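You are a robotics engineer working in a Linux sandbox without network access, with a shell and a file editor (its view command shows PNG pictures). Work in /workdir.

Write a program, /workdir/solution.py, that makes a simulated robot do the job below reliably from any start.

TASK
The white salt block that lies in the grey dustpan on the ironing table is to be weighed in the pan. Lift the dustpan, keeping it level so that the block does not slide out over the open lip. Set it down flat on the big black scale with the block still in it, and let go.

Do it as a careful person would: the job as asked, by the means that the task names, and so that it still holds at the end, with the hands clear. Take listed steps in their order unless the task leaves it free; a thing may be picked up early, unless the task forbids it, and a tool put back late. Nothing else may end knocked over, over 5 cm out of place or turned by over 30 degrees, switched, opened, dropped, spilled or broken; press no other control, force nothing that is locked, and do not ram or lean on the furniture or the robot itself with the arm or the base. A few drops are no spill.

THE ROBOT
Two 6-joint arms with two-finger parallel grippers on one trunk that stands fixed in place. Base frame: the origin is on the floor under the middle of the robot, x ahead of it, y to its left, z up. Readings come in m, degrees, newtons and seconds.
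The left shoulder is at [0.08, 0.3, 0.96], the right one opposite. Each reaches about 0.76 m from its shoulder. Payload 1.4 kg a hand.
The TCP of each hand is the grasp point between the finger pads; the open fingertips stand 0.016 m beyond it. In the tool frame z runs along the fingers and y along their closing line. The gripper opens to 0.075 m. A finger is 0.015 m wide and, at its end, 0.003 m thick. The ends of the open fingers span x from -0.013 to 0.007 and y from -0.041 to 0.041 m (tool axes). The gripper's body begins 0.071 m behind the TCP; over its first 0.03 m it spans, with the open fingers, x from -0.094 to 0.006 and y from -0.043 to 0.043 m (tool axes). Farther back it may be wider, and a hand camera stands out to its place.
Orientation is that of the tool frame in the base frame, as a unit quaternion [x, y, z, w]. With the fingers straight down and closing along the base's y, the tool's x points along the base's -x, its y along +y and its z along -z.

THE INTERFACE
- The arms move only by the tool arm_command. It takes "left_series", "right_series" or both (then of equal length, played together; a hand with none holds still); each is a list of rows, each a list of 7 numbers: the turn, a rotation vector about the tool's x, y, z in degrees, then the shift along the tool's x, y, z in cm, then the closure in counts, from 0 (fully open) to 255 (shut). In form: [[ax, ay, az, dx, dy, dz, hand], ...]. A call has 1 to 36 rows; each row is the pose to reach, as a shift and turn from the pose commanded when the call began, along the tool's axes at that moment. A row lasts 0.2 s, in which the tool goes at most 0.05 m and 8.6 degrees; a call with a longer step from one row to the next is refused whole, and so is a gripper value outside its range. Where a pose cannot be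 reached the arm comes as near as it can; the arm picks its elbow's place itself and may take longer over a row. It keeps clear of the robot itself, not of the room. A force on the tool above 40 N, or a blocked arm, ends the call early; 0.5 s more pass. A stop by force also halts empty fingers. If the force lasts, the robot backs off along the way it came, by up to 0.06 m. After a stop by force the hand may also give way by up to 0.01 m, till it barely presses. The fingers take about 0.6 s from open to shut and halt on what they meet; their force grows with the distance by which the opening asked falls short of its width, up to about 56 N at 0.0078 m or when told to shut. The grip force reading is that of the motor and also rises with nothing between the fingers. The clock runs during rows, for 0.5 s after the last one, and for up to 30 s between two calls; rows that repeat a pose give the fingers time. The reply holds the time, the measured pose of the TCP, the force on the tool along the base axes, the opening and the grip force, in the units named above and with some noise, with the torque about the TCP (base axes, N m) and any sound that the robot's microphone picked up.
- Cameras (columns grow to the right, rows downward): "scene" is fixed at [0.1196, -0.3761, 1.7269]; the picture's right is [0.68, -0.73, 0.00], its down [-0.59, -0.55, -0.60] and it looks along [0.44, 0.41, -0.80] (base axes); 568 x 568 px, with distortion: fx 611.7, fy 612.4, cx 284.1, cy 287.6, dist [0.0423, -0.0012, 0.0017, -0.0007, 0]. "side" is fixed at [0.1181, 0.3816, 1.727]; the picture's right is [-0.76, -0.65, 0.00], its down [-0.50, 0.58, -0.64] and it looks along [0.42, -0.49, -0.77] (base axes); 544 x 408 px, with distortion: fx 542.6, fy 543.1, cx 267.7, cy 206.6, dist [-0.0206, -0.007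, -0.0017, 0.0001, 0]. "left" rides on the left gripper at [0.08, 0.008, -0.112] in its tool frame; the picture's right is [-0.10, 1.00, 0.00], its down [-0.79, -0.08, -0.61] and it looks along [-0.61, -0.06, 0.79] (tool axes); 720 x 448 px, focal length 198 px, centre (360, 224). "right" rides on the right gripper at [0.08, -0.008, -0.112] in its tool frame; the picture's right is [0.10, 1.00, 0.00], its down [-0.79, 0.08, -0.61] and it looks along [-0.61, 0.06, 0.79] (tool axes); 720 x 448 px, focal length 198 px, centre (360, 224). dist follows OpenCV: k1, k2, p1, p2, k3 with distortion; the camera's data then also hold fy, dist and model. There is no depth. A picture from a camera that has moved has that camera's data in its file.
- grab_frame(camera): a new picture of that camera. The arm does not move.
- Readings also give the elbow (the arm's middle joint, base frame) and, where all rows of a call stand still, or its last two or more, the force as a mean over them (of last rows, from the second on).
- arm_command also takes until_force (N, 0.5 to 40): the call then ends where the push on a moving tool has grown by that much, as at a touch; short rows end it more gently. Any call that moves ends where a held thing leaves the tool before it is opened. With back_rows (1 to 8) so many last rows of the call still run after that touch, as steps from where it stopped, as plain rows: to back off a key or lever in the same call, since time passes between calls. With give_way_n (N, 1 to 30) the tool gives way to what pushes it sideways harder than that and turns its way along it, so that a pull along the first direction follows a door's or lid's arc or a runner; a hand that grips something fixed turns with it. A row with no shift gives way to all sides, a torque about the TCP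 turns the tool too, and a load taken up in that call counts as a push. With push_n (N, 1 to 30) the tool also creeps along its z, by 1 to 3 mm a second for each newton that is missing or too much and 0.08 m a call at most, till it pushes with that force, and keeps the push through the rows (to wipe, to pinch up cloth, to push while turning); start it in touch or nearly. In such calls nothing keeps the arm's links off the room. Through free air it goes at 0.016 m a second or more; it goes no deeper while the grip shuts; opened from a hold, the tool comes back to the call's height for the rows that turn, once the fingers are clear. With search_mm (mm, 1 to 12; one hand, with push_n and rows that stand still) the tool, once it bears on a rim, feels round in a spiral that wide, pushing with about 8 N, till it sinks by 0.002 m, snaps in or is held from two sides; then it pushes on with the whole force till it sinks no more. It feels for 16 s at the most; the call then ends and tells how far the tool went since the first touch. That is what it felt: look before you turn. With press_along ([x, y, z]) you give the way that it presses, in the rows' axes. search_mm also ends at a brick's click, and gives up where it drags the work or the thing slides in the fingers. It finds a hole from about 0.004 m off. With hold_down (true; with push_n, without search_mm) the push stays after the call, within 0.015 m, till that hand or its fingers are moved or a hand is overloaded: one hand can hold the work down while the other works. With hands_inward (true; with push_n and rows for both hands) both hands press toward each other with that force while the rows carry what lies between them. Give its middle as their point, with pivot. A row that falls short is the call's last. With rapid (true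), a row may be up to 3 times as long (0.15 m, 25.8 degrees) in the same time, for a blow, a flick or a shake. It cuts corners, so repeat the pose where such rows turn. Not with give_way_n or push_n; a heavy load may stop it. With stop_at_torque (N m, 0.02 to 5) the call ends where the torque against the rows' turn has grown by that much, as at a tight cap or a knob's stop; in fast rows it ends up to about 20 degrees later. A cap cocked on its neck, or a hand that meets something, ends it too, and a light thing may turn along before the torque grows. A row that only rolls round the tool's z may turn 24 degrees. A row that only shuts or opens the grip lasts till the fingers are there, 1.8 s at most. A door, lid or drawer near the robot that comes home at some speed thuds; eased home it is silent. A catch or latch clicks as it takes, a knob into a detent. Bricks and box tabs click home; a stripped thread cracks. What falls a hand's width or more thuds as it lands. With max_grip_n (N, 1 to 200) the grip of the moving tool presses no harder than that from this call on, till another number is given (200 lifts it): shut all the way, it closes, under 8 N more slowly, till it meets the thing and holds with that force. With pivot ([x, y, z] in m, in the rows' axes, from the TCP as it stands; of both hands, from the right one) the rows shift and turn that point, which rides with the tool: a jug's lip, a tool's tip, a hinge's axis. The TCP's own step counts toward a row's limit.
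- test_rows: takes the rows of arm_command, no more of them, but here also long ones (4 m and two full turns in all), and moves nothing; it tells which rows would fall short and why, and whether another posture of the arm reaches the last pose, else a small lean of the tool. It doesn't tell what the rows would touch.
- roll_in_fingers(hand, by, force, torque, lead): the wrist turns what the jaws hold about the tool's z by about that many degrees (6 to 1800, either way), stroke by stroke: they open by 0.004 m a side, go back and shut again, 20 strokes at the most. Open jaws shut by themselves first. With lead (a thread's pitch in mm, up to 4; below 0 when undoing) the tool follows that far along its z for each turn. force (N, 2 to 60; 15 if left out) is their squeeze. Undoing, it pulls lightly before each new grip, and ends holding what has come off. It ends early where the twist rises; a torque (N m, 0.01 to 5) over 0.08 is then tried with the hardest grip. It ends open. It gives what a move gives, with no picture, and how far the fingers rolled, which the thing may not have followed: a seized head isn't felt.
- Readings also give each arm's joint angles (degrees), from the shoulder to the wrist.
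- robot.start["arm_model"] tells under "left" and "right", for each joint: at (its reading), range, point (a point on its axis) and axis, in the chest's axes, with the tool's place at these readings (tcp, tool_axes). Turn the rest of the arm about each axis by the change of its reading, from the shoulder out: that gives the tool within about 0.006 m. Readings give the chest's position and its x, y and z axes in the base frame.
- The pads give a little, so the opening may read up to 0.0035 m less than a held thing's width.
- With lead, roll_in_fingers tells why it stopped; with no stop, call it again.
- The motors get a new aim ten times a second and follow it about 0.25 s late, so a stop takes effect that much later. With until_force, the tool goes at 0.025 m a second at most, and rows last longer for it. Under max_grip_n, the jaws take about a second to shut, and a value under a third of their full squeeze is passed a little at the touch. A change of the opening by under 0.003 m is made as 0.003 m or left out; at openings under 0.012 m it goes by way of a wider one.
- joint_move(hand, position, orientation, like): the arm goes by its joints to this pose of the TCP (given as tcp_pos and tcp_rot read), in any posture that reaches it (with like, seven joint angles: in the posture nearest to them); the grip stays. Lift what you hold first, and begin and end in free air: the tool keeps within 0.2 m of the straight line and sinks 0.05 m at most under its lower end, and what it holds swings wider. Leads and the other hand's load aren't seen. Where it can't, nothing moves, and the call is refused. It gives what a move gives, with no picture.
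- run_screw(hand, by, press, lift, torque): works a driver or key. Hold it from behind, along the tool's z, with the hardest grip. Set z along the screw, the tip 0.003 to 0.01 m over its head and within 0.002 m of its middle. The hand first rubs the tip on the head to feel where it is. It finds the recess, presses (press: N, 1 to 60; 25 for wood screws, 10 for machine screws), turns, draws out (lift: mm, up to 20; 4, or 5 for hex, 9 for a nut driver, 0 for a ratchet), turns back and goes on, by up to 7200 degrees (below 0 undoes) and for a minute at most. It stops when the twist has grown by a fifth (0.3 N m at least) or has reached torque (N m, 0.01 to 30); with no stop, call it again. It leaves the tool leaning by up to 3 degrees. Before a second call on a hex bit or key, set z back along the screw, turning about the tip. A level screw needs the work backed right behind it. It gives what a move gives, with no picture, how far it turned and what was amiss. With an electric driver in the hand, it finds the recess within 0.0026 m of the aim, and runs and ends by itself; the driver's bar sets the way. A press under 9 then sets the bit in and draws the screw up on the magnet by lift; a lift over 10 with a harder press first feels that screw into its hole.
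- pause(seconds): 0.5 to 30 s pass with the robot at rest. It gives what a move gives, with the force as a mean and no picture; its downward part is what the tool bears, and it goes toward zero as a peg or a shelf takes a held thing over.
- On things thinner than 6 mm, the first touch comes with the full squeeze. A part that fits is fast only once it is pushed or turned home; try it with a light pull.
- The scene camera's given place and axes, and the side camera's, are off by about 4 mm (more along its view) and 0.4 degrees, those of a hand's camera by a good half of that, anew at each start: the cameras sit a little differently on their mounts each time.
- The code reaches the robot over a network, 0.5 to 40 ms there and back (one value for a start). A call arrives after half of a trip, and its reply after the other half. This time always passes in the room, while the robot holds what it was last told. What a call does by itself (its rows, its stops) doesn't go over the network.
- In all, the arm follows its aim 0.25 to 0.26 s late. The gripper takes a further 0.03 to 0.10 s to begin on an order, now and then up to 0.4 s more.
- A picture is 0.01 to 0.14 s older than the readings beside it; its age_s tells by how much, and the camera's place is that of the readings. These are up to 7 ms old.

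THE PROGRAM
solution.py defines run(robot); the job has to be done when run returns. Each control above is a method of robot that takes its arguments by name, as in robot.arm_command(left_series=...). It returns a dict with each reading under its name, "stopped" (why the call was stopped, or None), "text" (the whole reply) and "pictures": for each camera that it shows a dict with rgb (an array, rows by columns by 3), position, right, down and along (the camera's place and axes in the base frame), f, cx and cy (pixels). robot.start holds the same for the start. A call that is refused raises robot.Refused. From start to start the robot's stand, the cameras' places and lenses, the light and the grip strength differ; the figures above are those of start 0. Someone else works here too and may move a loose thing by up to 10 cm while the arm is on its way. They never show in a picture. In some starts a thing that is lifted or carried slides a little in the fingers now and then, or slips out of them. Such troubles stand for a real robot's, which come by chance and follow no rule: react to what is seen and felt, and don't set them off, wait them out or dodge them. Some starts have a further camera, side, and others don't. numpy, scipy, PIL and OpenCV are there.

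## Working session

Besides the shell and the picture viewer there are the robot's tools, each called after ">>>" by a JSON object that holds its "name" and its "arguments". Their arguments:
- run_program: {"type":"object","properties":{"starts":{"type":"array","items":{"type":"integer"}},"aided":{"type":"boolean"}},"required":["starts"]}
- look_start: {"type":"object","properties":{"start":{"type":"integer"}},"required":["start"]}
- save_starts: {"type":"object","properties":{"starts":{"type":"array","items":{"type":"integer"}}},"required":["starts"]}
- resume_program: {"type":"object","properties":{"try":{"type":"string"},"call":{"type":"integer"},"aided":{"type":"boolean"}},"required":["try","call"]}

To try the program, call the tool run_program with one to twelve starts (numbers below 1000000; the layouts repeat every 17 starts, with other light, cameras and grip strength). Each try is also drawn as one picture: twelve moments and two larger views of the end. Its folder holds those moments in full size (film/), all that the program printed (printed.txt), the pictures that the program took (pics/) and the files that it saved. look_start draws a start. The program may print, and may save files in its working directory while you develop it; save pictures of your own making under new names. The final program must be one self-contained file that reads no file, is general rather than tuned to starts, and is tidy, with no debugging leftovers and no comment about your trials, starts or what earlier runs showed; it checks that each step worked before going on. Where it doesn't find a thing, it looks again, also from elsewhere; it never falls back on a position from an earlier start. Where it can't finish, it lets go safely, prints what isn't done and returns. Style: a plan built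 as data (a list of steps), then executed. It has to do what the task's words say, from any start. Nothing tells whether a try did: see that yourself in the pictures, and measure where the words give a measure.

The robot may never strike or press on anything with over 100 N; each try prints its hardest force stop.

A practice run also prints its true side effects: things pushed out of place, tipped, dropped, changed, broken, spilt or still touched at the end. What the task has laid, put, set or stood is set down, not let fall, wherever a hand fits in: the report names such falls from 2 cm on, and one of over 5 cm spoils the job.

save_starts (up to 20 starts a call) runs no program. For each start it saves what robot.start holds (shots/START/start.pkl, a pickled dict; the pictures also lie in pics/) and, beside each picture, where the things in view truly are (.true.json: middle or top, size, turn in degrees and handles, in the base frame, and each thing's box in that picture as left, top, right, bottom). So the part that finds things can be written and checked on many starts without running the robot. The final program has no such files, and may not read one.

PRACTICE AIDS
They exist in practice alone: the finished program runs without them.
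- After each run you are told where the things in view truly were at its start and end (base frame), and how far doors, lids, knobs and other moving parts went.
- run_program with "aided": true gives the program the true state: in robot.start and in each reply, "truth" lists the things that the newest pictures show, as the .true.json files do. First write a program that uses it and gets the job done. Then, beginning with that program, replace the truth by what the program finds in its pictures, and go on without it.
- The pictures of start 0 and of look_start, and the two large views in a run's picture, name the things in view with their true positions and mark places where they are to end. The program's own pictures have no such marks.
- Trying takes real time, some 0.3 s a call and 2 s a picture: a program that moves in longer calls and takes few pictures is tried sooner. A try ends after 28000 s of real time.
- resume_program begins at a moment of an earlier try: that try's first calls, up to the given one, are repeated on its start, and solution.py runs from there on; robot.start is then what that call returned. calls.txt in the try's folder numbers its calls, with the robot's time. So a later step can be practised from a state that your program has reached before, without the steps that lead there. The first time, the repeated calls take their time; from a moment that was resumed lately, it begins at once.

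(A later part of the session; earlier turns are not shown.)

```bash
cd /workdir; cat dev/build.sh; wc -l dev/*.py; cat dev/p2.py
```

```text
#!/bin/bash
cd /workdir; cat dev/p1.py dev/p2.py dev/p3.py > solution.py
if [ -n "$1" ]; then cat dev/wrap.py >> solution.py; for o in "${@:2}"; do echo "_OPT['$o'] = True" >> solution.py; done; fi
python -m py_compile solution.py && wc -l solution.py
  107 dev/arm.py
   41 dev/base.py
   17 dev/cam.py
   21 dev/draw.py
   24 dev/draw2.py
   63 dev/exp.py
   31 dev/exp2.py
   22 dev/kin.py
    5 dev/lib.py
   11 dev/mont.py
   32 dev/opt.py
  335 dev/p1.py
  126 dev/p2.py
  356 dev/p3.py
   10 dev/reach.py
   10 dev/t1.py
   20 dev/t10.py
   22 dev/t11.py
   10 dev/t11r.py
   17 dev/t12.py
   13 dev/t13.py
   11 dev/t14.py
   12 dev/t15.py
   12 dev/t2.py
   12 dev/t3.py
   26 dev/t4.py
   21 dev/t5.py
   11 dev/t6.py
    6 dev/t7.py
   11 dev/t8.py
   17 dev/t9.py
   10 dev/tr.py
   27 dev/tri.py
  275 dev/vis.py
   46 dev/wrap.py
   10 dev/zoom.py
   17 dev/zoom2.py
 1817 total


# ---------------------------------------------------------------- the arms

class Arm:
    """One arm, moved by true tool poses.

    The joints stand some degrees off their readings (offsets, learnt from the cameras), sag under a
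    load (allowed for in advance) and stop short through friction (trim, learnt from the readings).
    """

    JOINTS = [0, 1, 3, 4, 5, 6]
    STIFFNESS = np.radians([80.0, 80.0, 80.0, 10.0, 10.0, 10.0])   # N m per degree
    LEAST_BEND = 22.0

    def __init__(self, robot, side):
        self.robot, self.side, self.reply = robot, side, robot.start
        self.outward = 1 if side == "left" else -1
        model = robot.start["arm_model"][side]
        self.zero, limits, pivots, axes = (np.array(model[key])[self.JOINTS] for key in ("at", "range", "point", "axis"))
        self.pivots = pivots + robot.start["chest position"]
        self.axes = axes / norm(axes, axis=1, keepdims=True)
        self.low, self.high = limits[:, 0] + 3, limits[:, 1] - 3
        self.low[2] = self.LEAST_BEND
        self.home = self.command = self.reading
        self.joints = self.aim = self.zero
        self.offsets, self.rest, self.trim = np.zeros(6), np.zeros(6), np.zeros(6)
        self.closure = 0

    @property
    def reading(self):
        T = pose(self.reply[self.side + "_tcp_pos"])
        T[:3, :3] = Rotation.from_quat(self.reply[self.side + "_tcp_rot"]).as_matrix()
        return T

    @property
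    def tool(self):
        return shifted(self.chain(self.joints + self.offsets)[0], self.rest)

    @property
    def width(self):
        return self.reply[self.side + "_width"]

    def chain(self, joints):
        """Tool pose, joint pivots and joint axes at these angles."""
        T, pivots, axes = np.eye(4), [], []
        turns = Rotation.from_rotvec(self.axes * (joints - self.zero)[:, None], degrees=True).as_matrix()
        for pivot, axis, turn in zip(self.pivots, self.axes, turns):
            pivots.append(apply(T, pivot))
            axes.append(T[:3, :3] @ axis)
            link = np.eye(4)
            link[:3, :3], link[:3, 3] = turn, pivot - turn @ pivot
            T = T @ link
        return T @ self.home, np.array(pivots), np.array(axes)

    def solve(self, target, joints, offsets=0.0, rounds=30, damping=1e-4):
        """Joint angles for a tool pose, and by how much (m) they miss it."""
        lever, low, high = 0.2, self.low + offsets, self.high + offsets
        for _ in range(rounds):
            T, pivots, axes = self.chain(joints)
            way = gap(T, target)
            error = np.r_[way[:3], lever * np.radians(way[3:])]
            if norm(error) < 1e-4:
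                break
            J = np.hstack([np.cross(axes, T[:3, 3] - pivots), lever * axes])
            for _ in range(2):      # the second time without the joints that are at their stops
                step = np.degrees(np.linalg.solve(J @ J.T + damping * np.eye(6), J @ error))
                J[((joints <= low) & (step < 0)) | ((joints >= high) & (step > 0))] = 0
            joints = np.clip(joints + step / max(1, np.abs(step).max() / 20), low, high)
        return joints, norm(error)

    def calibrate(self, tool):
        """Learn from a sighting of the tool's true pose."""
        joints, _ = self.solve(tool, self.joints + self.offsets, self.offsets, rounds=2, damping=0.005)
        self.offsets = np.clip(joints - self.joints, -12, 12)
        self.rest = gap(self.chain(self.joints + self.offsets)[0], tool)

    def posture(self, target, load):
        """Joint readings for a tool pose, their sag under a load (newtons, place) there, and the miss."""
        joints, miss = self.solve(shifted(target, -self.rest), self.joints + self.offsets, self.offsets)
        sag = np.zeros(6)
        if load:
            _, pivots, axes = self.chain(joints)
            weight, place = load
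            sag = np.sum(axes * np.cross(apply(target, place) - pivots, [0, 0, weight]), 1) / self.STIFFNESS
        return joints - self.offsets, sag, miss

    def reaches(self, target, load=None):
        joints, sag, miss = self.posture(target, load)
        spare = np.minimum(joints + np.minimum(sag, 0) - self.low, self.high - joints - np.maximum(sag, 0))
        return miss < 0.001 and spare.min() > 2

    def links(self):
        """Point sets that span the upper arm, the forearm and the hand."""
        _, pivots, axes = self.chain(self.joints + self.offsets)
        forearm = [*pivots[2:4], pivots[2] + (0, 0, 0.05), pivots[3] + (0, 0, 0.02)]
        hand = [*pivots[3:], pivots[4] - 0.03 * axes[4], *apply(self.tool, [(0, 0, -0.035), (-0.06, 0, -0.1)])]
        return pivots[1:3], forearm, hand

    def play(self, poses):
        """Run through commanded poses, one a row."""
        for first in range(0, len(poses), 36):
            ways = [gap(np.eye(4), inv(self.command) @ T) for T in poses[first:first + 36]]
            rows = [[*way[3:].tolist(), *(100 * way[:3]).tolist(), self.closure] for way in ways]
            self.reply = self.robot.arm_command(**{self.side + "_series": rows})
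            self.command = poses[first + len(rows) - 1]
            self.joints = np.array(self.reply[self.side + "_joint angles"])[self.JOINTS]
            if self.reply["stopped"] or "out of reach" in self.reply["text"]:
                self.command, self.trim = self.reading, np.zeros(6)
                raise Trouble(self.reply["stopped"] or "a pose was out of reach")

    def move(self, target, step=0.03, load=None):
        """Go straight to a tool pose, easing in and out, by at most a step (m) a row."""
        self.aim, sag, _ = self.posture(target, load)
        way = gap(self.command, self.chain(np.clip(self.aim + sag + self.trim, self.low, self.high))[0])
        count = int(1 + 1.6 * max(norm(way[:3]), norm(way[3:]) / 200) / step)
        shares = (1 - np.cos(np.pi * np.arange(1, count + 1) / count)) / 2
        self.play([shifted(self.command, share * way) for share in shares])

    def learn_lag(self, gain):
        """Add what the last move fell short by to the moves that follow."""
        self.trim = np.clip(self.trim + gain * (self.aim - self.joints), -6, 6)

    def grip(self, closure):
        self.closure = closure
        self.play([self.command] * 4)
```

```bash
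cd /workdir; cat dev/p3.py; cat dev/wrap.py; cat dev/exp2.py
```

```text
# ---------------------------------------------------------------- the job

def hand_pose(position, lean, yaw=0.0):
    """Tool pose with the fingers closing sideways, leaning ahead from straight down."""
    return pose(position, yaw, -lean) @ np.diag([-1.0, 1, -1, 1])


# Tool poses in the pan's frame. The grip is deep and close to the pan, where the load twists it least.
GRASP = hand_pose((-0.025, 0, 0.029), 52)
ABOVE = hand_pose((-0.045, 0, 0.095), 52)
CLEAR = hand_pose((-0.06, 0, 0.085), 52)
HOVERS = [hand_pose((-0.07, 0, z), lean) for z, lean in ((0.18, 35), (0.16, 45), (0.14, 55), (0.12, 62))]

WEIGHT, CENTRE_OF_MASS = 6.6, (0.075, 0, 0.025)     # N, and its place in the pan
HANDLE_WIDTH = (0.016, 0.029)
CLEARANCE, NOSE_UP = 0.014, 1.5                     # of the carried pan over the scale's top
LEG = 0.05                                          # carried between two looks
DISPLAY_SIDE = 0.014                                # the pan stays this much short of the middle, off the display

# Doubts: how far a thing may be from where it is expected (x, y, z in m; roll, pitch, yaw in degrees).
TABLE_AREA = pose((0.5, 0, 0.89))
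PAN_ANYWHERE = (0.2, 0.4, 0.03, 2, 2, 30)
PAN_STILL, PAN_MOVED = (0.012, 0.012, 0.004, 1, 1, 2), (0.11, 0.11, 0.005, 1, 1, 25)
PAN_FALLEN = (0.08, 0.08, 0.04, 10, 10, 20)
PAN_CARRIED = (0.015, 0.015, 0.012, 3, 3, 3), (0.04, 0.04, 0.03, 8, 10, 10)
SCALE_ANYWHERE = (0.2, 0.4, 0.002, 0.7, 0.7, 35)
SCALE_STILL, SCALE_MOVED = (0.012, 0.012, 0.002, 0.7, 0.7, 2), (0.11, 0.11, 0.002, 0.7, 0.7, 25)
FROM_LOOKOUT = (0.13, 0.17, 0.04, 6, 12, 20)
HAND_UNKNOWN = (0.035, 0.03, 0.03, 9, 15, 9), (0.06, 0.06, 0.06, 12, 20, 12)
HAND_KNOWN = (0.008, 0.008, 0.008, 3, 3, 3), (0.02, 0.02, 0.02, 6, 10, 6)


class Job:
    """What is known of the scene, and the steps of the work."""

    def __init__(self, robot):
        self.robot = robot
        self.arms = [Arm(robot, side) for side in ("left", "right")]
        self.arm = None
        self.cameras = {name: np.eye(4) for name in ("scene", "side") if name in robot.start["pictures"]}
        self.pan = self.scale = self.table = None
        self.held = None                # the pan in the tool's frame, while it is gripped
        self.taken_from = None
        self.spot = pose((-DISPLAY_SIDE, 0, 0) - PAN_MIDDLE)    # for the pan, in the scale's frame
        self.done = False

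    # -------- looking

    def picture(self, camera):
        return self.robot.grab_frame(camera=camera)["pictures"][camera]

    def room_views(self):
        views = [View(self.picture(name), correction) for name, correction in self.cameras.items()]
        for link in (link for arm in self.arms for link in arm.links()):
            for view in views:
                view.hide(link, 0.05)
        return views

    def hand_view(self, arm):
        return View(self.picture(arm.side), arm.tool @ inv(arm.reading))

    def vantages(self):
        """Room views, and for as long as more are asked for, views from the hands held over the table."""
        yield self.room_views(), None
        for arm in self.arms:
            for y in (0.25, 0.0):
                arm.move(hand_pose((0.3, 0.3 * arm.outward, 1.02), 10))
                arm.move(hand_pose((0.37, y * arm.outward, 1.1), 35, -20 * arm.outward * (y == 0)))
                yield [self.hand_view(arm)], arm
            self.park(arm)
            yield self.room_views(), None

    @staticmethod
    def spot_from_hand(views, arm, shape, middle):
        """Seek a thing that lies flat ahead of a hand; its seeming tilt is the hand's own error."""
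        tcp = arm.tool[:3, 3]
        seen = locate(views, shape, pose((0.55, tcp[1], 0.9) - middle), [FROM_LOOKOUT], middle)
        if seen is None:
            return None
        return shifted(pose(tcp), gap(seen, levelled(seen))) @ pose(-tcp) @ seen

    def find_pan(self, views):
        pan = None if self.pan is None else locate(views, PAN, self.pan, [PAN_CARRIED[0], PAN_FALLEN], PAN_MIDDLE)
        if pan is None:
            pan = locate(views, PAN, TABLE_AREA @ pose(-PAN_MIDDLE), [PAN_ANYWHERE], PAN_MIDDLE)
        if pan is not None and self.table is None:
            for name, view in zip(self.cameras, views):     # make the room cameras agree
                own = locate([view], PAN, pan, [(0.02, 0.02, 0.02, 1, 1, 2)], PAN_MIDDLE)
                if own is not None:
                    self.cameras[name] = pose(apply(pan, PAN_MIDDLE) - apply(own, PAN_MIDDLE))
                    view.eye += self.cameras[name][:3, 3]
        return pan

    def on_table(self, scale):
        return pose((*scale[:2, 3], self.table + SCALE_HEIGHT), heading(scale))

    def find_scale(self, views):
        for view in views:
            view.hide(apply(self.pan, PAN.points), 0.004)
        scale = None if self.scale is None else locate(views, SCALE, self.on_table(self.scale), [SCALE_STILL, SCALE_MOVED])
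        if scale is None and self.held is None:
            scale = locate(views, SCALE, self.on_table(TABLE_AREA), [SCALE_ANYWHERE])
        return None if scale is None else levelled(scale)

    def pan_in_hand(self, guess, doubts):
        """The pan's pose in the tool's frame, by the hand camera."""
        tool = self.arm.tool
        seen = locate([self.hand_view(self.arm)], PAN, guess, doubts, apply(inv(guess), tool[:3, 3]))
        return None if seen is None else inv(tool) @ seen

    def sight_handle(self, doubts):
        """Learn where the empty hand truly stands to the pan."""
        seen = self.pan_in_hand(self.pan, doubts)
        if seen is None:
            raise Trouble("the hand camera does not show the pan where it was")
        self.arm.calibrate(self.pan @ inv(seen))

    def confirm_pan(self):
        pan = locate(self.room_views(), PAN, self.pan, [PAN_STILL, PAN_MOVED], PAN_MIDDLE)
        if pan is not None and not near(pan, self.pan, 0.015, 4):
            self.pan = pan
            raise Trouble("the pan has been moved")

    def watch_load(self):
        """Learn how the gripped pan sits in the fingers and in the room, and where the scale is now."""
        self.pan = self.arm.tool @ self.held
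        if not self.gripping():
            raise Trouble("the handle is not between the fingers")
        held = self.pan_in_hand(self.pan, HAND_KNOWN)
        if held is not None:
            self.held, self.pan = held, self.arm.tool @ held
        views = self.room_views()
        pan = locate(views, PAN, self.pan, PAN_CARRIED, PAN_MIDDLE)
        if pan is not None:
            self.pan = pan
            self.arm.calibrate(pan @ inv(self.held))
        scale = self.find_scale(views)
        if scale is not None:
            self.scale = scale

    def gripping(self):
        return HANDLE_WIDTH[0] < self.arm.width < HANDLE_WIDTH[1]

    # -------- moving

    def park(self, arm):
        """Draw a hand back beside the trunk, out of the cameras' way."""
        parked = hand_pose((0.17, 0.45 * arm.outward, 0.98), 0, 50 * arm.outward)
        if not near(arm.tool, parked, 0.05, 15):
            arm.trim = np.zeros(6)
            arm.move(hand_pose((0.29, 0.31 * arm.outward, 1.0), 0), 0.04)
            arm.move(parked, 0.04)

    def hover(self, arm):
        return next((self.pan @ hover for hover in HOVERS if arm.reaches(self.pan @ hover)), None)

    def load(self):
        return WEIGHT, apply(self.held, CENTRE_OF_MASS)

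    def afloat(self, pan):
        """The pose in which the pan is carried over this place."""
        return pose((*pan[:2, 3], self.scale[2, 3] + CLEARANCE), heading(pan), -NOSE_UP)

    def is_afloat(self):
        lowest = apply(self.pan, PAN_CORNERS)[:, 2].min() - self.scale[2, 3]
        return lowest > CLEARANCE / 2 and tilt(self.pan) < 6

    def steer(self, pan, step=0.015):
        """Move the gripped pan toward a pose and see where it has got to."""
        self.arm.move(pan @ inv(self.held), step, self.load())
        self.arm.learn_lag(0.7)
        self.watch_load()

    def check_hold(self):
        if not near(inv(self.held), GRASP, 0.016, 14):
            raise Trouble("the handle has slid too far in the fingers")

    def landing(self):
        """The place on the scale, as central and square as may be, where the arm can set the pan and leave it."""
        inward = -self.arm.outward
        choices = sorted(((back, aside, yaw) for back in (0, 0.015, 0.03) for aside in (0, 0.015, 0.03, 0.05)
                          for yaw in range(0, 30, 5)), key=lambda c: 1.5 * c[0] + c[1] + 0.0015 * c[2])
        for back, aside, yaw in choices:
            self.spot = pose((-DISPLAY_SIDE - back, -inward * aside, 0), inward * yaw) @ pose(-PAN_MIDDLE)
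            pan = self.scale @ self.spot
            if self.arm.reaches(self.afloat(pan) @ inv(self.held), self.load()) and self.arm.reaches(pan @ CLEAR):
                return pan
        raise Trouble("the scale is out of reach")

    def lower(self, pan):
        """Ease the gripped pan down onto a flat place and hand its weight over."""
        self.arm.move(pan @ inv(self.held), 0.006, self.load())
        self.arm.trim = np.zeros(6)
        self.arm.move(pose((0, 0, -0.003)) @ pan @ inv(self.held), 0.008)

    def withdraw(self):
        """Open the hand and take it back and up, off the handle."""
        self.held = None
        self.arm.grip(0)
        way = CLEAR[:3, 3] - GRASP[:3, 3]
        way = pose(yaw=heading(self.pan))[:3, :3] @ way
        tool = self.arm.tool
        self.arm.move(pose(way) @ tool, 0.015)
        self.arm.move(pose(2 * way) @ tool)

    # -------- the steps

    def clear_view(self):
        for arm in self.arms:
            self.park(arm)

    def survey(self):
        pan = scale = None
        block = False
        for views, arm in self.vantages():
            seen = self.find_pan(views) if arm is None else self.spot_from_hand(views, arm, PAN, PAN_MIDDLE)
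            if seen is not None:
                block = block or any(block_contrast(view, seen) > 0.14 for view in views)
            if pan is None and seen is not None:
                pan = self.pan = seen
                self.table = apply(pan, PAN_MIDDLE)[2] if self.table is None else self.table
            if scale is None and pan is not None:
                scale = self.find_scale(views) if arm is None else self.spot_from_hand(views, arm, SCALE, np.zeros(3))
            if block and scale is not None:
                break
        self.clear_view()
        if pan is None or scale is None:
            raise Trouble("the %s is not to be seen" % ("pan" if pan is None else "scale"))
        if not block:
            raise Trouble("the block is not to be seen in the pan")
        self.scale = self.on_table(scale)
        self.done = near(pan, self.scale @ self.spot, 0.03, 12) and self.rests_on_scale()

    def rests_on_scale(self):
        return tilt(self.pan) < 3 and abs(apply(self.pan, PAN_MIDDLE)[2] - self.scale[2, 3]) < 0.011

    def approach(self):
        arms = sorted(self.arms, key=lambda arm: -arm.outward * self.pan[1, 3])
        arm = self.arm = next((a for a in arms if a.reaches(self.pan @ GRASP) and self.hover(a) is not None), None)
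        if arm is None:
            raise Trouble("the handle is out of reach")
        arm.move(hand_pose((0.29, 0.31 * arm.outward, 1.02), 10), 0.04)
        arm.move(self.hover(arm), 0.04)
        self.confirm_pan()
        self.sight_handle(HAND_UNKNOWN)
        arm.move(self.pan @ ABOVE)
        self.confirm_pan()
        self.sight_handle(HAND_KNOWN)
        if not near(arm.tool, self.pan @ ABOVE, 0.02, 8):
            raise Trouble("the hand is not over the handle")

    def straddle(self):
        for _ in range(5):
            self.arm.move(self.pan @ GRASP, 0.015)
            self.arm.learn_lag(0.8)
            self.sight_handle(HAND_KNOWN)
            way = gap(GRASP, inv(self.pan) @ self.arm.tool)
            if np.all(np.abs(way) < (0.003, 0.005, 0.003, 3, 3, 3)):
                return
        if not near(self.arm.tool, self.pan @ GRASP, 0.008, 5):
            raise Trouble("the fingers do not come to their place on the handle")

    def grip(self):
        self.arm.grip(255)
        self.held, self.taken_from = inv(self.arm.tool) @ self.pan, self.pan
        self.watch_load()
        self.check_hold()

    def lift(self):
        self.arm.trim = np.zeros(6)
        self.steer(self.pan @ pose((0, 0, 0.012), pitch=-NOSE_UP), 0.008)
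        for _ in range(6):
            self.check_hold()
            self.steer(self.afloat(self.taken_from), 0.008)
            if self.is_afloat():
                return
        raise Trouble("the pan does not come up level")

    def carry(self):
        for _ in range(25):
            self.check_hold()
            way = gap(levelled(self.pan), self.landing()) * [1, 1, 0, 0, 0, 1]
            if norm(way[:2]) < 0.012 and abs(way[5]) < 4:
                return
            share = min(1, LEG / norm(way[:2])) if self.is_afloat() else 0
            self.steer(self.afloat(shifted(levelled(self.pan), share * way)))
        raise Trouble("the pan does not get to the scale")

    def set_down(self):
        place = pose((*self.pan[:2, 3], self.scale[2, 3]), heading(self.pan))
        self.lower(place)
        for _ in range(3):
            self.watch_load()
            if self.rests_on_scale():
                return
            self.arm.learn_lag(0.7)
            self.arm.move(pose((0, 0, -0.003)) @ place @ inv(self.held), 0.008)
        raise Trouble("the pan does not come to lie flat")

    def let_go(self):
        self.withdraw()
        if self.arm.width < 0.06:
            raise Trouble("the hand has not opened")

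    def back_off(self):
        """After a trouble: put down what is still held, on the scale or where it came from, and withdraw."""
        if self.held is not None:
            self.pan = self.arm.tool @ self.held
            if self.gripping():
                over_scale = np.all(np.abs(apply(inv(self.scale) @ self.pan, CENTRE_OF_MASS)[:2]) < SCALE_HALF_WIDTH - 0.04)
                place = pose((*self.pan[:2, 3], self.scale[2, 3]), heading(self.pan)) if over_scale else self.taken_from
                if not near(self.pan, place, 0.03, 10):
                    self.arm.move(self.afloat(place) @ inv(self.held), 0.015, self.load())
                self.lower(place)
                self.pan = place
        if self.arm is not None and norm(self.arm.tool[:3, 3] - apply(self.pan, GRASP[:3, 3])) < 0.2:
            self.withdraw()


PLAN = [
    ("take the arms out of the view", Job.clear_view),
    ("find the pan, the block and the scale", Job.survey),
    ("bring a hand over the handle", Job.approach),
    ("put the fingers round the handle", Job.straddle),
    ("grip the handle", Job.grip),
    ("lift the pan", Job.lift),
    ("carry the pan over the scale", Job.carry),
    ("set the pan down", Job.set_down),
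    ("let go", Job.let_go),
    ("take the hands clear", Job.clear_view),
    ("check the result", Job.survey),
]
ATTEMPTS = 6


def run(robot):
    job = Job(robot)
    for _ in range(ATTEMPTS):
        try:
            for name, step in PLAN:
                step(job)
                if job.done:
                    print("Done: the pan lies flat on the scale with the block in it, and the hands are clear.")
                    return
            print("The pan does not lie well on the scale yet.")
        except (Trouble, robot.Refused) as trouble:
            print(f"Could not {name}: {trouble}.")
            for _ in range(3):
                try:
                    job.back_off()
                    break
                except (Trouble, robot.Refused) as hitch:
                    print(f"While backing off: {hitch}.")
    print("Not done: the pan with the block in it has not been seen lying flat on the scale.")


# ================= development logging (not part of the final program)
import time as _time
np.set_printoptions(precision=1, suppress=True, linewidth=200)
_MM = np.array([1e3, 1e3, 1e3, 1, 1, 1]); _S = dict(truth={}, t=0, scores=[], n=0)
_OPT = dict(noside=False, blind=False)
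def _ang(T): return Rotation.from_matrix(T[:3, :3]).as_euler("ZYX", degrees=True)
def _p(T): return "None" if T is None else "%s%s" % (np.round(T[:3, 3] * 1000).astype(int), _ang(T))
def _tr(name):
    t = _S['truth'].get(name)
    return t and "%s y%s t%s z%s" % (np.round(np.array(t['centre']) * 1000).astype(int), t['yaw'], t['tilt'], t['foot_top_z'])
class _Robot:
    def __init__(s, r):
        s.r, s.start, s.Refused = r, dict(r.start), r.Refused
        if _OPT['noside']: s.start['pictures'] = {k: v for k, v in r.start['pictures'].items() if k != 'side'}
    def __getattr__(s, name):
        def call(**k):
            r = getattr(s.r, name)(**k); _S['n'] += 1
            _S['truth'].update({t['name']: t for t in r.get('truth') or []}); _S['t'] = r.get('time_s', _S['t'])
            if name == 'grab_frame' and _OPT['blind'] and k['camera'] in ('scene', 'side'):
                p = r['pictures'][k['camera']]; p['rgb'] = np.full_like(p['rgb'], 90)
            if r.get('stopped') or 'out of reach' in r.get('text', ''):
                print('   !! call', _S['n'], r.get('stopped'), [l for l in r['text'].split('\n') if not l.startswith(('left_', 'right_', 'chest', 'time'))])
            return r
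        return call
_best = Match.best
def _b(s):
    r = _best(s); _S['scores'].append('%s%d' % ('P' if s.shape is PAN else 'S', 100 * r[0])); return r
Match.best = _b
def _wrap(name, extra):
    f = getattr(Job, name)
    def g(j, *a, **k):
        try: return f(j, *a, **k)
        finally:
            print('%5.1f #%d %s' % (_S['t'], _S['n'], name[:7]), extra(j), ' '.join(_S['scores'])); _S['scores'].clear()
    setattr(Job, name, g)
    for i, (n, s) in enumerate(PLAN):
        if s is f: PLAN[i] = (n, g)
def _F(j): return np.round(j.arm.reply[j.arm.side + '_wrist_force']).astype(int)
_wrap('survey', lambda j: 'pan %s scale %s | %s | %s | blk %s' % (_p(j.pan), _p(j.scale), _tr('dustpan'), _tr('bathroom scale'), _tr('salt block')))
_wrap('sight_handle', lambda j: 'toG %s off %s trim %s F%s' % (gap(GRASP, inv(j.pan) @ j.arm.tool) * _MM, j.arm.offsets, j.arm.trim, _F(j)))
_wrap('watch_load', lambda j: 'pan %s hold %s trim %s w%.1f g%d F%s | %s' % (_p(j.pan), gap(GRASP, inv(j.held)) * _MM, j.arm.trim, j.arm.width * 1000, j.arm.reply[j.arm.side + '_grip_force'], _F(j), _tr('dustpan')))
_run = run
def run(robot):
    t = _time.process_time(); _run(_Robot(robot)); print('cpu %.0f time %.0f calls %d' % (_time.process_time() - t, _S['t'], _S['n']))

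def _try(a, T, rows=2, still=0, **opt):
    way = gap(a.command, T); r0 = a.reading
    poses = [shifted(a.command, way * (k + 1) / rows) for k in range(rows)] + [T] * still
    ways = [gap(np.eye(4), inv(a.command) @ P) for P in poses]
    r = a.reply = a.robot.r.arm_command(right_series=[[*w[3:].tolist(), *(100 * w[:3]).tolist(), 255] for w in ways], **opt)
    a.joints = np.array(r['right_joint angles'])[a.JOINTS]
    g, h = gap(a.reading, T) * _MM, gap(a.tool, T) * _MM
    a.command = a.reading if r['stopped'] else T
    return r['stopped'], '%.0f/%.1f(true %.0f/%.1f)' % (norm(g[:3]), norm(g[3:]), norm(h[:3]), norm(h[3:]))
def _ramp(a, tag, targets, **opt):
    out = []
    for T in targets:
        s, txt = _try(a, T, **opt); out.append(txt)
        if s: out.append('STOP ' + s[30:60]); break
    print(tag, ' '.join(out[-4:]))
def _lift(j):
    a = j.arm; a.trim = np.zeros(6); P = j.pan; R0 = a.reading
    aim, sag, _ = a.posture(P @ inv(j.held), j.load()); full = gap(a.chain(aim)[0], a.chain(aim + sag)[0])
    print('err', gap(a.reading, a.tool) * _MM, 'sag', full * _MM)
    def home(): _try(a, R0, rows=12)
    _ramp(a, 'small', [shifted(R0, f * full) for f in np.arange(.3, 1.01, .07)]); home()
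    _ramp(a, 'big', [shifted(R0, .9 * full)], rows=10); home()
    _ramp(a, 'still', [shifted(R0, .9 * full)], rows=10, still=3); home()
    _ramp(a, 'until', [shifted(R0, .9 * full)], rows=10, until_force=40); home()
    _ramp(a, 'rapid', [shifted(R0, .9 * full)], rows=10, rapid=True); home()
    _ramp(a, 'turn', [shifted(R0, np.array([0, 0, 0, 0, -d, 0])) for d in (4, 6, 8, 10)]); home()
    _ramp(a, 'shift', [shifted(R0, f * full * [1, 1, 1, 0, 0, 0]) for f in np.arange(.3, .75, .1)]); home()
    j.done = True
PLAN[5] = ('lift', _lift); ATTEMPTS = 1
Job.back_off = lambda j: None
```

```bash
cd /workdir; cat dev/p1.py
```

```text
"""Weigh the salt block in its dustpan: carry the pan level by its handle and set it down on the scale.

The room cameras tell where pan and scale are and how level the pan is, the hand camera how the pan
stands to the fingers. Both work by matching edge models of the two things to the pictures.
"""
from functools import cached_property

import cv2
import numpy as np
from numpy.linalg import inv, norm
from scipy.spatial.transform import Rotation


class Trouble(Exception):
    """A step did not work."""


# ---------------------------------------------------------------- poses

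def pose(position=(0, 0, 0), yaw=0.0, pitch=0.0, roll=0.0):
    """4x4 pose; angles in degrees, a positive pitch lowers the x axis."""
    T = np.eye(4)
    T[:3, :3] = Rotation.from_euler("ZYX", [yaw, pitch, roll], degrees=True).as_matrix()
    T[:3, 3] = position
    return T


def apply(T, points):
    return np.asarray(points, float) @ T[:3, :3].T + T[:3, 3]


def gap(start, end):
    """Shift (m) and turn (rotation vector, degrees) from one pose to another, along the base axes."""
    turn = Rotation.from_matrix(end[:3, :3] @ start[:3, :3].T)
    return np.r_[end[:3, 3] - start[:3, 3], turn.as_rotvec(degrees=True)]


def shifted(T, way):
    """The pose that lies such a gap away."""
    moved = pose(T[:3, 3] + way[:3])
    moved[:3, :3] = Rotation.from_rotvec(way[3:], degrees=True).as_matrix() @ T[:3, :3]
    return moved


def near(a, b, distance, degrees):
    way = gap(a, b)
    return norm(way[:3]) < distance and norm(way[3:]) < degrees


def heading(T):
    return np.degrees(np.arctan2(T[1, 0], T[0, 0]))


def tilt(T):
    return np.degrees(np.arccos(min(1.0, T[2, 2])))


def levelled(T):
    return pose(T[:3, 3], heading(T))


# ---------------------------------------------------------------- what the things look like

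class Shape:
    """Edges to match, flat faces that hide them, and an optional rounded bar (an array of rings)."""

    def __init__(self, lines, faces=(), bar=None):
        points, tangents = [], []
        for line in lines:
            line = np.array(line, float)
            for a, b in zip(line[:-1], line[1:]):
                count = max(1, round(norm(b - a) / 0.006))
                points += [a + (b - a) * (k + 0.5) / count for k in range(count)]
                tangents += [(b - a) / norm(b - a)] * count
        self.points, self.tangents, self.bar = np.array(points), np.array(tangents), bar
        self.faces = []
        for face in faces:
            face = np.array(face, float)
            normal = np.cross(face[1] - face[0], face[2] - face[0])
            normal /= norm(normal)
            self.faces.append((face, normal, np.cross(normal, np.roll(face, -1, 0) - face)))

    def bar_outline(self, eye):
        """Points where the line of sight grazes the bar, with tangents."""
        rings = self.bar
        normals = np.cross(np.roll(rings, -1, 1) - np.roll(rings, 1, 1), np.gradient(rings, axis=0))
        facing = np.sum(normals * (eye - rings), -1)
        following = np.roll(facing, -1, 1)
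        i, j = np.nonzero(facing * following < 0)
        share = (facing[i, j] / (facing[i, j] - following[i, j]))[:, None]
        points = rings[i, j] + share * (np.roll(rings, -1, 1)[i, j] - rings[i, j])
        tangents = np.cross(normals[i, j], eye - points)
        return points, tangents / norm(tangents, axis=1, keepdims=True)

    def visible(self, eye):
        """The edge points, with tangents, that the shape itself does not hide from an eye."""
        points, tangents = self.points, self.tangents
        if self.bar is not None:
            points, tangents = map(np.vstack, zip((points, tangents), self.bar_outline(eye)))
        rays, clear = eye - points, np.ones(len(points), bool)
        for face, normal, inward in self.faces:
            height = (face[0] - points) @ normal
            reach = height / (rays @ normal + 1e-12)
            inside = np.all((points + reach[:, None] * rays) @ inward.T > np.sum(face * inward, 1), 1)
            clear &= ~(inside & (reach > 0) & (np.abs(height) > 0.0005))
        return points[clear], tangents[clear]


PAN_LENGTH, PAN_HALF_WIDTH, PAN_WALL = 0.215, 0.121, 0.047
PAN_MIDDLE = np.array([PAN_LENGTH / 2, 0, 0])
PAN_CORNERS = np.array([(x, y, 0) for x in (0, PAN_LENGTH) for y in (-PAN_HALF_WIDTH, PAN_HALF_WIDTH)])
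SCALE_HALF_WIDTH, SCALE_HEIGHT = 0.1485, 0.024


def pan_shape():
    """Origin: the middle of the back wall's foot; x runs to the lip."""
    w, h = PAN_HALF_WIDTH, PAN_WALL
    back_foot, back_top, band, lip = (
        [(x, -w, z), (x, w, z)] for x, z in ((0, 0), (0, h), (0.17, 0.006), (PAN_LENGTH, 0.001)))
    sides = [[(0.2045, y, 0), (0, y, 0), (0, y, h), (0.0515, y, h), (0.2045, y, 0.003)] for y in (-w, w)]
    toes = [[(0.2045, y, 0.001), (PAN_LENGTH, y, 0.001)] for y in (-w, w)]
    floor = [(0, -w, 0.002), (0.17, -w, 0.002), (0.17, w, 0.002), (0, w, 0.002)]
    block_top = [(0.052, -0.044, 0.05), (0.112, -0.044, 0.05), (0.112, 0.044, 0.05), (0.052, 0.044, 0.05)]

    x = np.r_[np.linspace(0, -0.11, 23), np.linspace(-0.113, -0.126, 6)][:, None]
    taper = np.interp(x, [-0.126, -0.122, -0.113], [0.15, 0.7, 1])
    wide = taper * np.interp(-x, [0, 0.05, 0.11], [0.0115, 0.012, 0.0105])
    around = np.linspace(0, 2 * np.pi, 32, endpoint=False) + 0.05
    across, up = (np.sign(v) * np.abs(v) ** 0.75 for v in (np.cos(around), np.sin(around)))
    handle = np.stack(np.broadcast_arrays(x, wide * across, 0.041 - 0.11 * x + 0.0102 * taper * up), -1)
    core = 0.2 * handle.mean(1, keepdims=True) + 0.8 * handle
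    handle_faces = [core[[0, 22, 22, 0], [0, 0, 16, 16]], core[[0, 22, 22, 0], [8, 8, 24, 24]], core[22, ::4]]

    faces = [back_foot + back_top[::-1], *sides, floor, block_top, *handle_faces]
    return Shape([back_foot, back_top, band, lip, *sides, *toes], faces, handle)


def scale_shape():
    """Origin: the middle of the top; x runs to the display."""
    radius = 0.022
    arc = [(SCALE_HALF_WIDTH - radius * (1 - np.cos(a)), SCALE_HALF_WIDTH - radius * (1 - np.sin(a)), 0)
           for a in np.linspace(0, np.pi / 2, 5)]
    rim = [point for yaw in (0, 90, 180, 270) for point in apply(pose(yaw=yaw), arc)]
    display = [(0.0935, -0.0305, 0), (0.1185, -0.0305, 0), (0.1185, 0.0305, 0), (0.0935, 0.0305, 0)]
    return Shape([rim + rim[:1], display + display[:1]])


PAN, SCALE = pan_shape(), scale_shape()


# ---------------------------------------------------------------- finding them in pictures

class View:
    """One picture with its camera, whose given pose may be corrected."""

    def __init__(self, picture, correction=np.eye(4)):
        axes = np.column_stack([picture[key] for key in ("right", "down", "along")])
        self.axes = correction[:3, :3] @ Rotation.from_matrix(axes).as_matrix()
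        self.eye = apply(correction, picture["position"])
        self.focal = np.array([picture["f"], picture.get("fy", picture["f"])])
        self.centre = np.array([picture["cx"], picture["cy"]]) - 0.5
        self.dist = picture.get("dist")
        light = np.log(cv2.GaussianBlur(np.asarray(picture["rgb"], np.float32), (0, 0), 0.7) + 25)
        self.image = np.dstack([light.mean(2), 1.5 * (light[..., 2] - light[..., 0])])   # brightness, blueness
        self.free = np.pad(np.ones(np.array(light.shape[:2]) - 6, np.uint8), 3)

    def project(self, points):
        p = (points - self.eye) @ self.axes
        x, y = (p[..., k] / np.maximum(p[..., 2], 1e-3) for k in (0, 1))
        if self.dist is not None:
            k1, k2, p1, p2, k3 = self.dist
            r = np.minimum(x * x + y * y, 1.0)
            gain = 1 + r * (k1 + r * (k2 + r * k3)) + 2 * (p1 * y + p2 * x)
            x, y = x * gain + p2 * r, y * gain + p1 * r
        return np.stack([x, y], -1) * self.focal + self.centre

    def hide(self, points, margin):
        """Disregard the part of the picture that a body round these points covers."""
        offsets = margin * np.array([(np.cos(a), np.sin(a), 0) for a in np.arange(8) * np.pi / 4]) @ self.axes.T
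        uv = self.project((np.asarray(points)[:, None] + offsets).reshape(-1, 3))
        cv2.fillConvexPoly(self.free, cv2.convexHull(np.int32(np.clip(uv, -5000, 5000))), 0)

    def index(self, uv):
        """Rows and columns of the nearest pixels."""
        return tuple(np.clip(uv[..., 1 - k] + 0.5, 0, size - 1).astype(int) for k, size in enumerate(self.free.shape))

    def sample(self, uv):
        grid = uv.reshape(len(uv), -1, 2).astype(np.float32)
        return cv2.remap(self.image, grid, None, cv2.INTER_LINEAR, borderMode=cv2.BORDER_REPLICATE).reshape(uv.shape)

    @cached_property
    def edge_maps(self):
        """For eight directions of the normal: how near each pixel is to such an edge."""
        smooth = cv2.GaussianBlur(self.image, (0, 0), 1.2)
        gx, gy = (cv2.Sobel(smooth, cv2.CV_32F, *order) / 4 for order in ((1, 0), (0, 1)))
        xx, xy, yy = (cv2.GaussianBlur(np.sum(p * q, 2), (0, 0), 1.5) for p, q in ((gx, gx), (gx, gy), (gy, gy)))
        maps = []
        for a in np.arange(8) * np.pi / 4:
            power = np.maximum((xx - yy) * np.cos(a) + 2 * xy * np.sin(a), 0)
            edges = (power / (xx + yy + 0.06 ** 2)).astype(np.float32) ** 2
            close = cv2.GaussianBlur(cv2.dilate(edges, np.ones((5, 5))), (0, 0), 2)
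            maps.append(close - 0.7 * cv2.blur(close, (41, 41)))
        return np.array(maps)

    def nearest_edges(self, uv, tangents, reach):
        """Offset (px) of the likeliest edge across each tangent, and how clear it is (0 to 1)."""
        steps = np.arange(-reach - 2, reach + 2.5)
        grid = (uv[:, None, None] + steps[:, None, None] * across(tangents)[:, None, None]
                + np.arange(-3, 4)[:, None] * tangents[:, None, None])
        profile = self.sample(grid).mean(2)
        slope = norm(profile[:, 2:] - profile[:, :-2], axis=2)
        left, middle, right = slope[:, :-2], slope[:, 1:-1], slope[:, 2:]
        peak = (middle >= left) & (middle > right)
        offset = steps[2:-2] + 0.5 * (right - left) * peak / np.maximum(2 * middle - left - right, 1e-9)
        clarity = peak * middle ** 2 / (middle ** 2 + 0.1 ** 2)
        best = np.arange(len(uv)), np.argmax(clarity * np.sqrt(middle) * np.exp(-(offset / reach) ** 2), 1)
        return offset[best], clarity[best]


def across(vectors):
    return vectors[..., ::-1] * [1, -1]


class Match:
    """Matches a shape to a view near a guessed pose.

    A change of the guess is a shift and a turn about the pivot, along the shape's axes and in units
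    of the doubt (three lengths in m, three angles in degrees).
    """

    def __init__(self, view, shape, guess, doubt, pivot):
        self.view, self.shape, self.guess = view, shape, guess
        self.doubt, self.pivot = np.array(doubt), np.array(pivot)

    def pose(self, change):
        return self.guess @ shifted(pose(self.pivot), change * self.doubt) @ pose(-self.pivot)

    def pixels(self, points, changes):
        changes = np.atleast_2d(changes) * self.doubt
        turns = Rotation.from_rotvec(-changes[:, 3:], degrees=True).as_matrix()
        return self.view.project(apply(self.guess, (points - self.pivot) @ turns + self.pivot + changes[:, None, :3]))

    def edges(self, change):
        return self.shape.visible(apply(inv(self.pose(change)), self.view.eye))

    def outline(self, change):
        """Pixels of the edge points, their tangents, weights, and how they move across with the change."""
        points, tangents = self.edges(change)
        uv, *nudged = self.pixels(points, change + 1e-4 * np.eye(7, 6, -1))
        along = self.pixels(points + 0.001 * tangents, change)[0] - uv
        length = norm(along, axis=1) + 1e-9
        along /= length[:, None]
        return uv, along, np.minimum(1, length / 0.5), np.sum((nudged - uv) * across(along), 2).T / 1e-4

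    def rate(self, changes):
        """Roughly how well the outline lies on edges after each of many changes."""
        points, tangents = self.edges(np.zeros(6))
        weight = self.outline(np.zeros(6))[2]
        few = slice(0, None, max(1, len(points) // 70))
        ratings = []
        for batch in np.array_split(changes, 1 + len(changes) // 1000):
            uv = self.pixels(points[few], batch)
            along = self.pixels(points[few] + 0.002 * tangents[few], batch) - uv
            direction = np.round(np.arctan2(along[..., 0], -along[..., 1]) * 8 / np.pi).astype(int) % 8
            index = self.view.index(uv)
            ratings.append((self.view.edge_maps[(direction, *index)] * self.view.free[index]) @ weight[few])
        return np.concatenate(ratings)

    def seeds(self):
        """The guess, and the most promising of many changes spread over the doubt."""
        J = self.outline(np.zeros(6))[3]
        _, stretch, ways = np.linalg.svd(np.clip(J, -500, 500) / np.sqrt(len(J)), full_matrices=False)
        count = int(np.clip(4 * np.prod(np.maximum(1, stretch / 1.5)), 500, 200000))
        random = np.random.default_rng(0)
        changes = random.uniform(-1, 1, (count, 6))
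        changes = changes[np.argsort(-self.rate(changes))[:20 + count // 500]]
        for blur in (4, 2):
            trials = changes[:, None] + random.normal(size=(len(changes), 24, 6)) * np.minimum(blur / stretch, 0.3) @ ways
            trials[:, 0] = changes
            ratings = self.rate(trials.reshape(-1, 6)).reshape(len(changes), -1)
            changes = trials[np.arange(len(changes)), ratings.argmax(1)][np.argsort(-ratings.max(1))]
        seeds = [np.zeros(6)]
        for change in changes:
            if all(norm(stretch * (ways @ (change - seed))) > 2.5 for seed in seeds):
                seeds.append(change)
        return seeds[:min(4 + count // 3000, 14)]

    def refine(self, change):
        """Draw the outline onto the edges; returns a score (0 to 1) and the pose."""
        for reach in (10, 8, 6, 4, 3, 2, 2):
            uv, tangents, weight, J = self.outline(change)
            shown = self.view.free[self.view.index(uv)] > 0
            if np.sum(weight * shown) < 20:
                return 0.0, self.guess
            offset, clarity = self.view.nearest_edges(uv, tangents, reach)
            clarity, step = clarity * weight * shown, np.zeros(6)
            for _ in range(6):
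                trust = clarity / (1 + ((offset - J @ step) / (0.4 * reach)) ** 2) ** 2 / reach ** 2
                step = np.linalg.solve(J.T @ (trust[:, None] * J) + 2 * np.eye(6), J.T @ (trust * offset) - 2 * change)
            change = change + step
        matched = np.sum(clarity * np.exp(-((offset - J @ step) / 1.5) ** 2))
        beyond = np.sum(np.maximum(np.abs(change) - 1, 0) ** 2)
        return matched / np.sum(weight * np.where(shown, 1, 0.25)) - 0.1 * beyond, self.pose(change)

    def best(self):
        return max(map(self.refine, self.seeds()), key=lambda result: result[0])


FOUND, CERTAIN = 0.52, 0.62


def locate(views, shape, guess, doubts, pivot=(0, 0, 0)):
    """The pose on which the views agree, sought within ever wider doubts; None if no view shows it."""
    results = [(0.0, guess)] * len(views)
    for doubt in doubts:
        for k, view in enumerate(views):
            score, T = Match(view, shape, guess, doubt, pivot).best()
            if score > results[k][0] + 0.04:
                results[k] = score, T
        top, best = max(results, key=lambda result: result[0])
        if top > CERTAIN:
            break
    ways = [gap(best, T) for score, T in results if score > FOUND and near(best, T, 0.03, 6)]
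    return shifted(best, np.mean(ways, 0)) if ways else None


def block_contrast(view, pan):
    """How much whiter than the pan's floor the whitest block-sized patch within the pan is."""
    xs, ys = np.arange(0, PAN_LENGTH, 0.005), np.arange(-PAN_HALF_WIDTH, PAN_HALF_WIDTH, 0.005)
    grid = np.stack(np.broadcast_arrays(xs[:, None], ys, 0.0), -1)
    floor = view.sample(view.project(apply(pan, grid[xs < 0.17])))
    uv = view.project(apply(pan, grid + (0, 0, 0.035)))
    lighter, bluer = np.moveaxis(view.sample(uv) - (np.percentile(floor[..., 0], 60), np.median(floor[..., 1])), 2, 0)
    white = np.clip(lighter - np.abs(bluer), 0, 1) * view.free[view.index(uv)]
    return cv2.blur(cv2.erode(white, np.ones((5, 5))), (9, 5))[5:-5, 5:-5].max()
```

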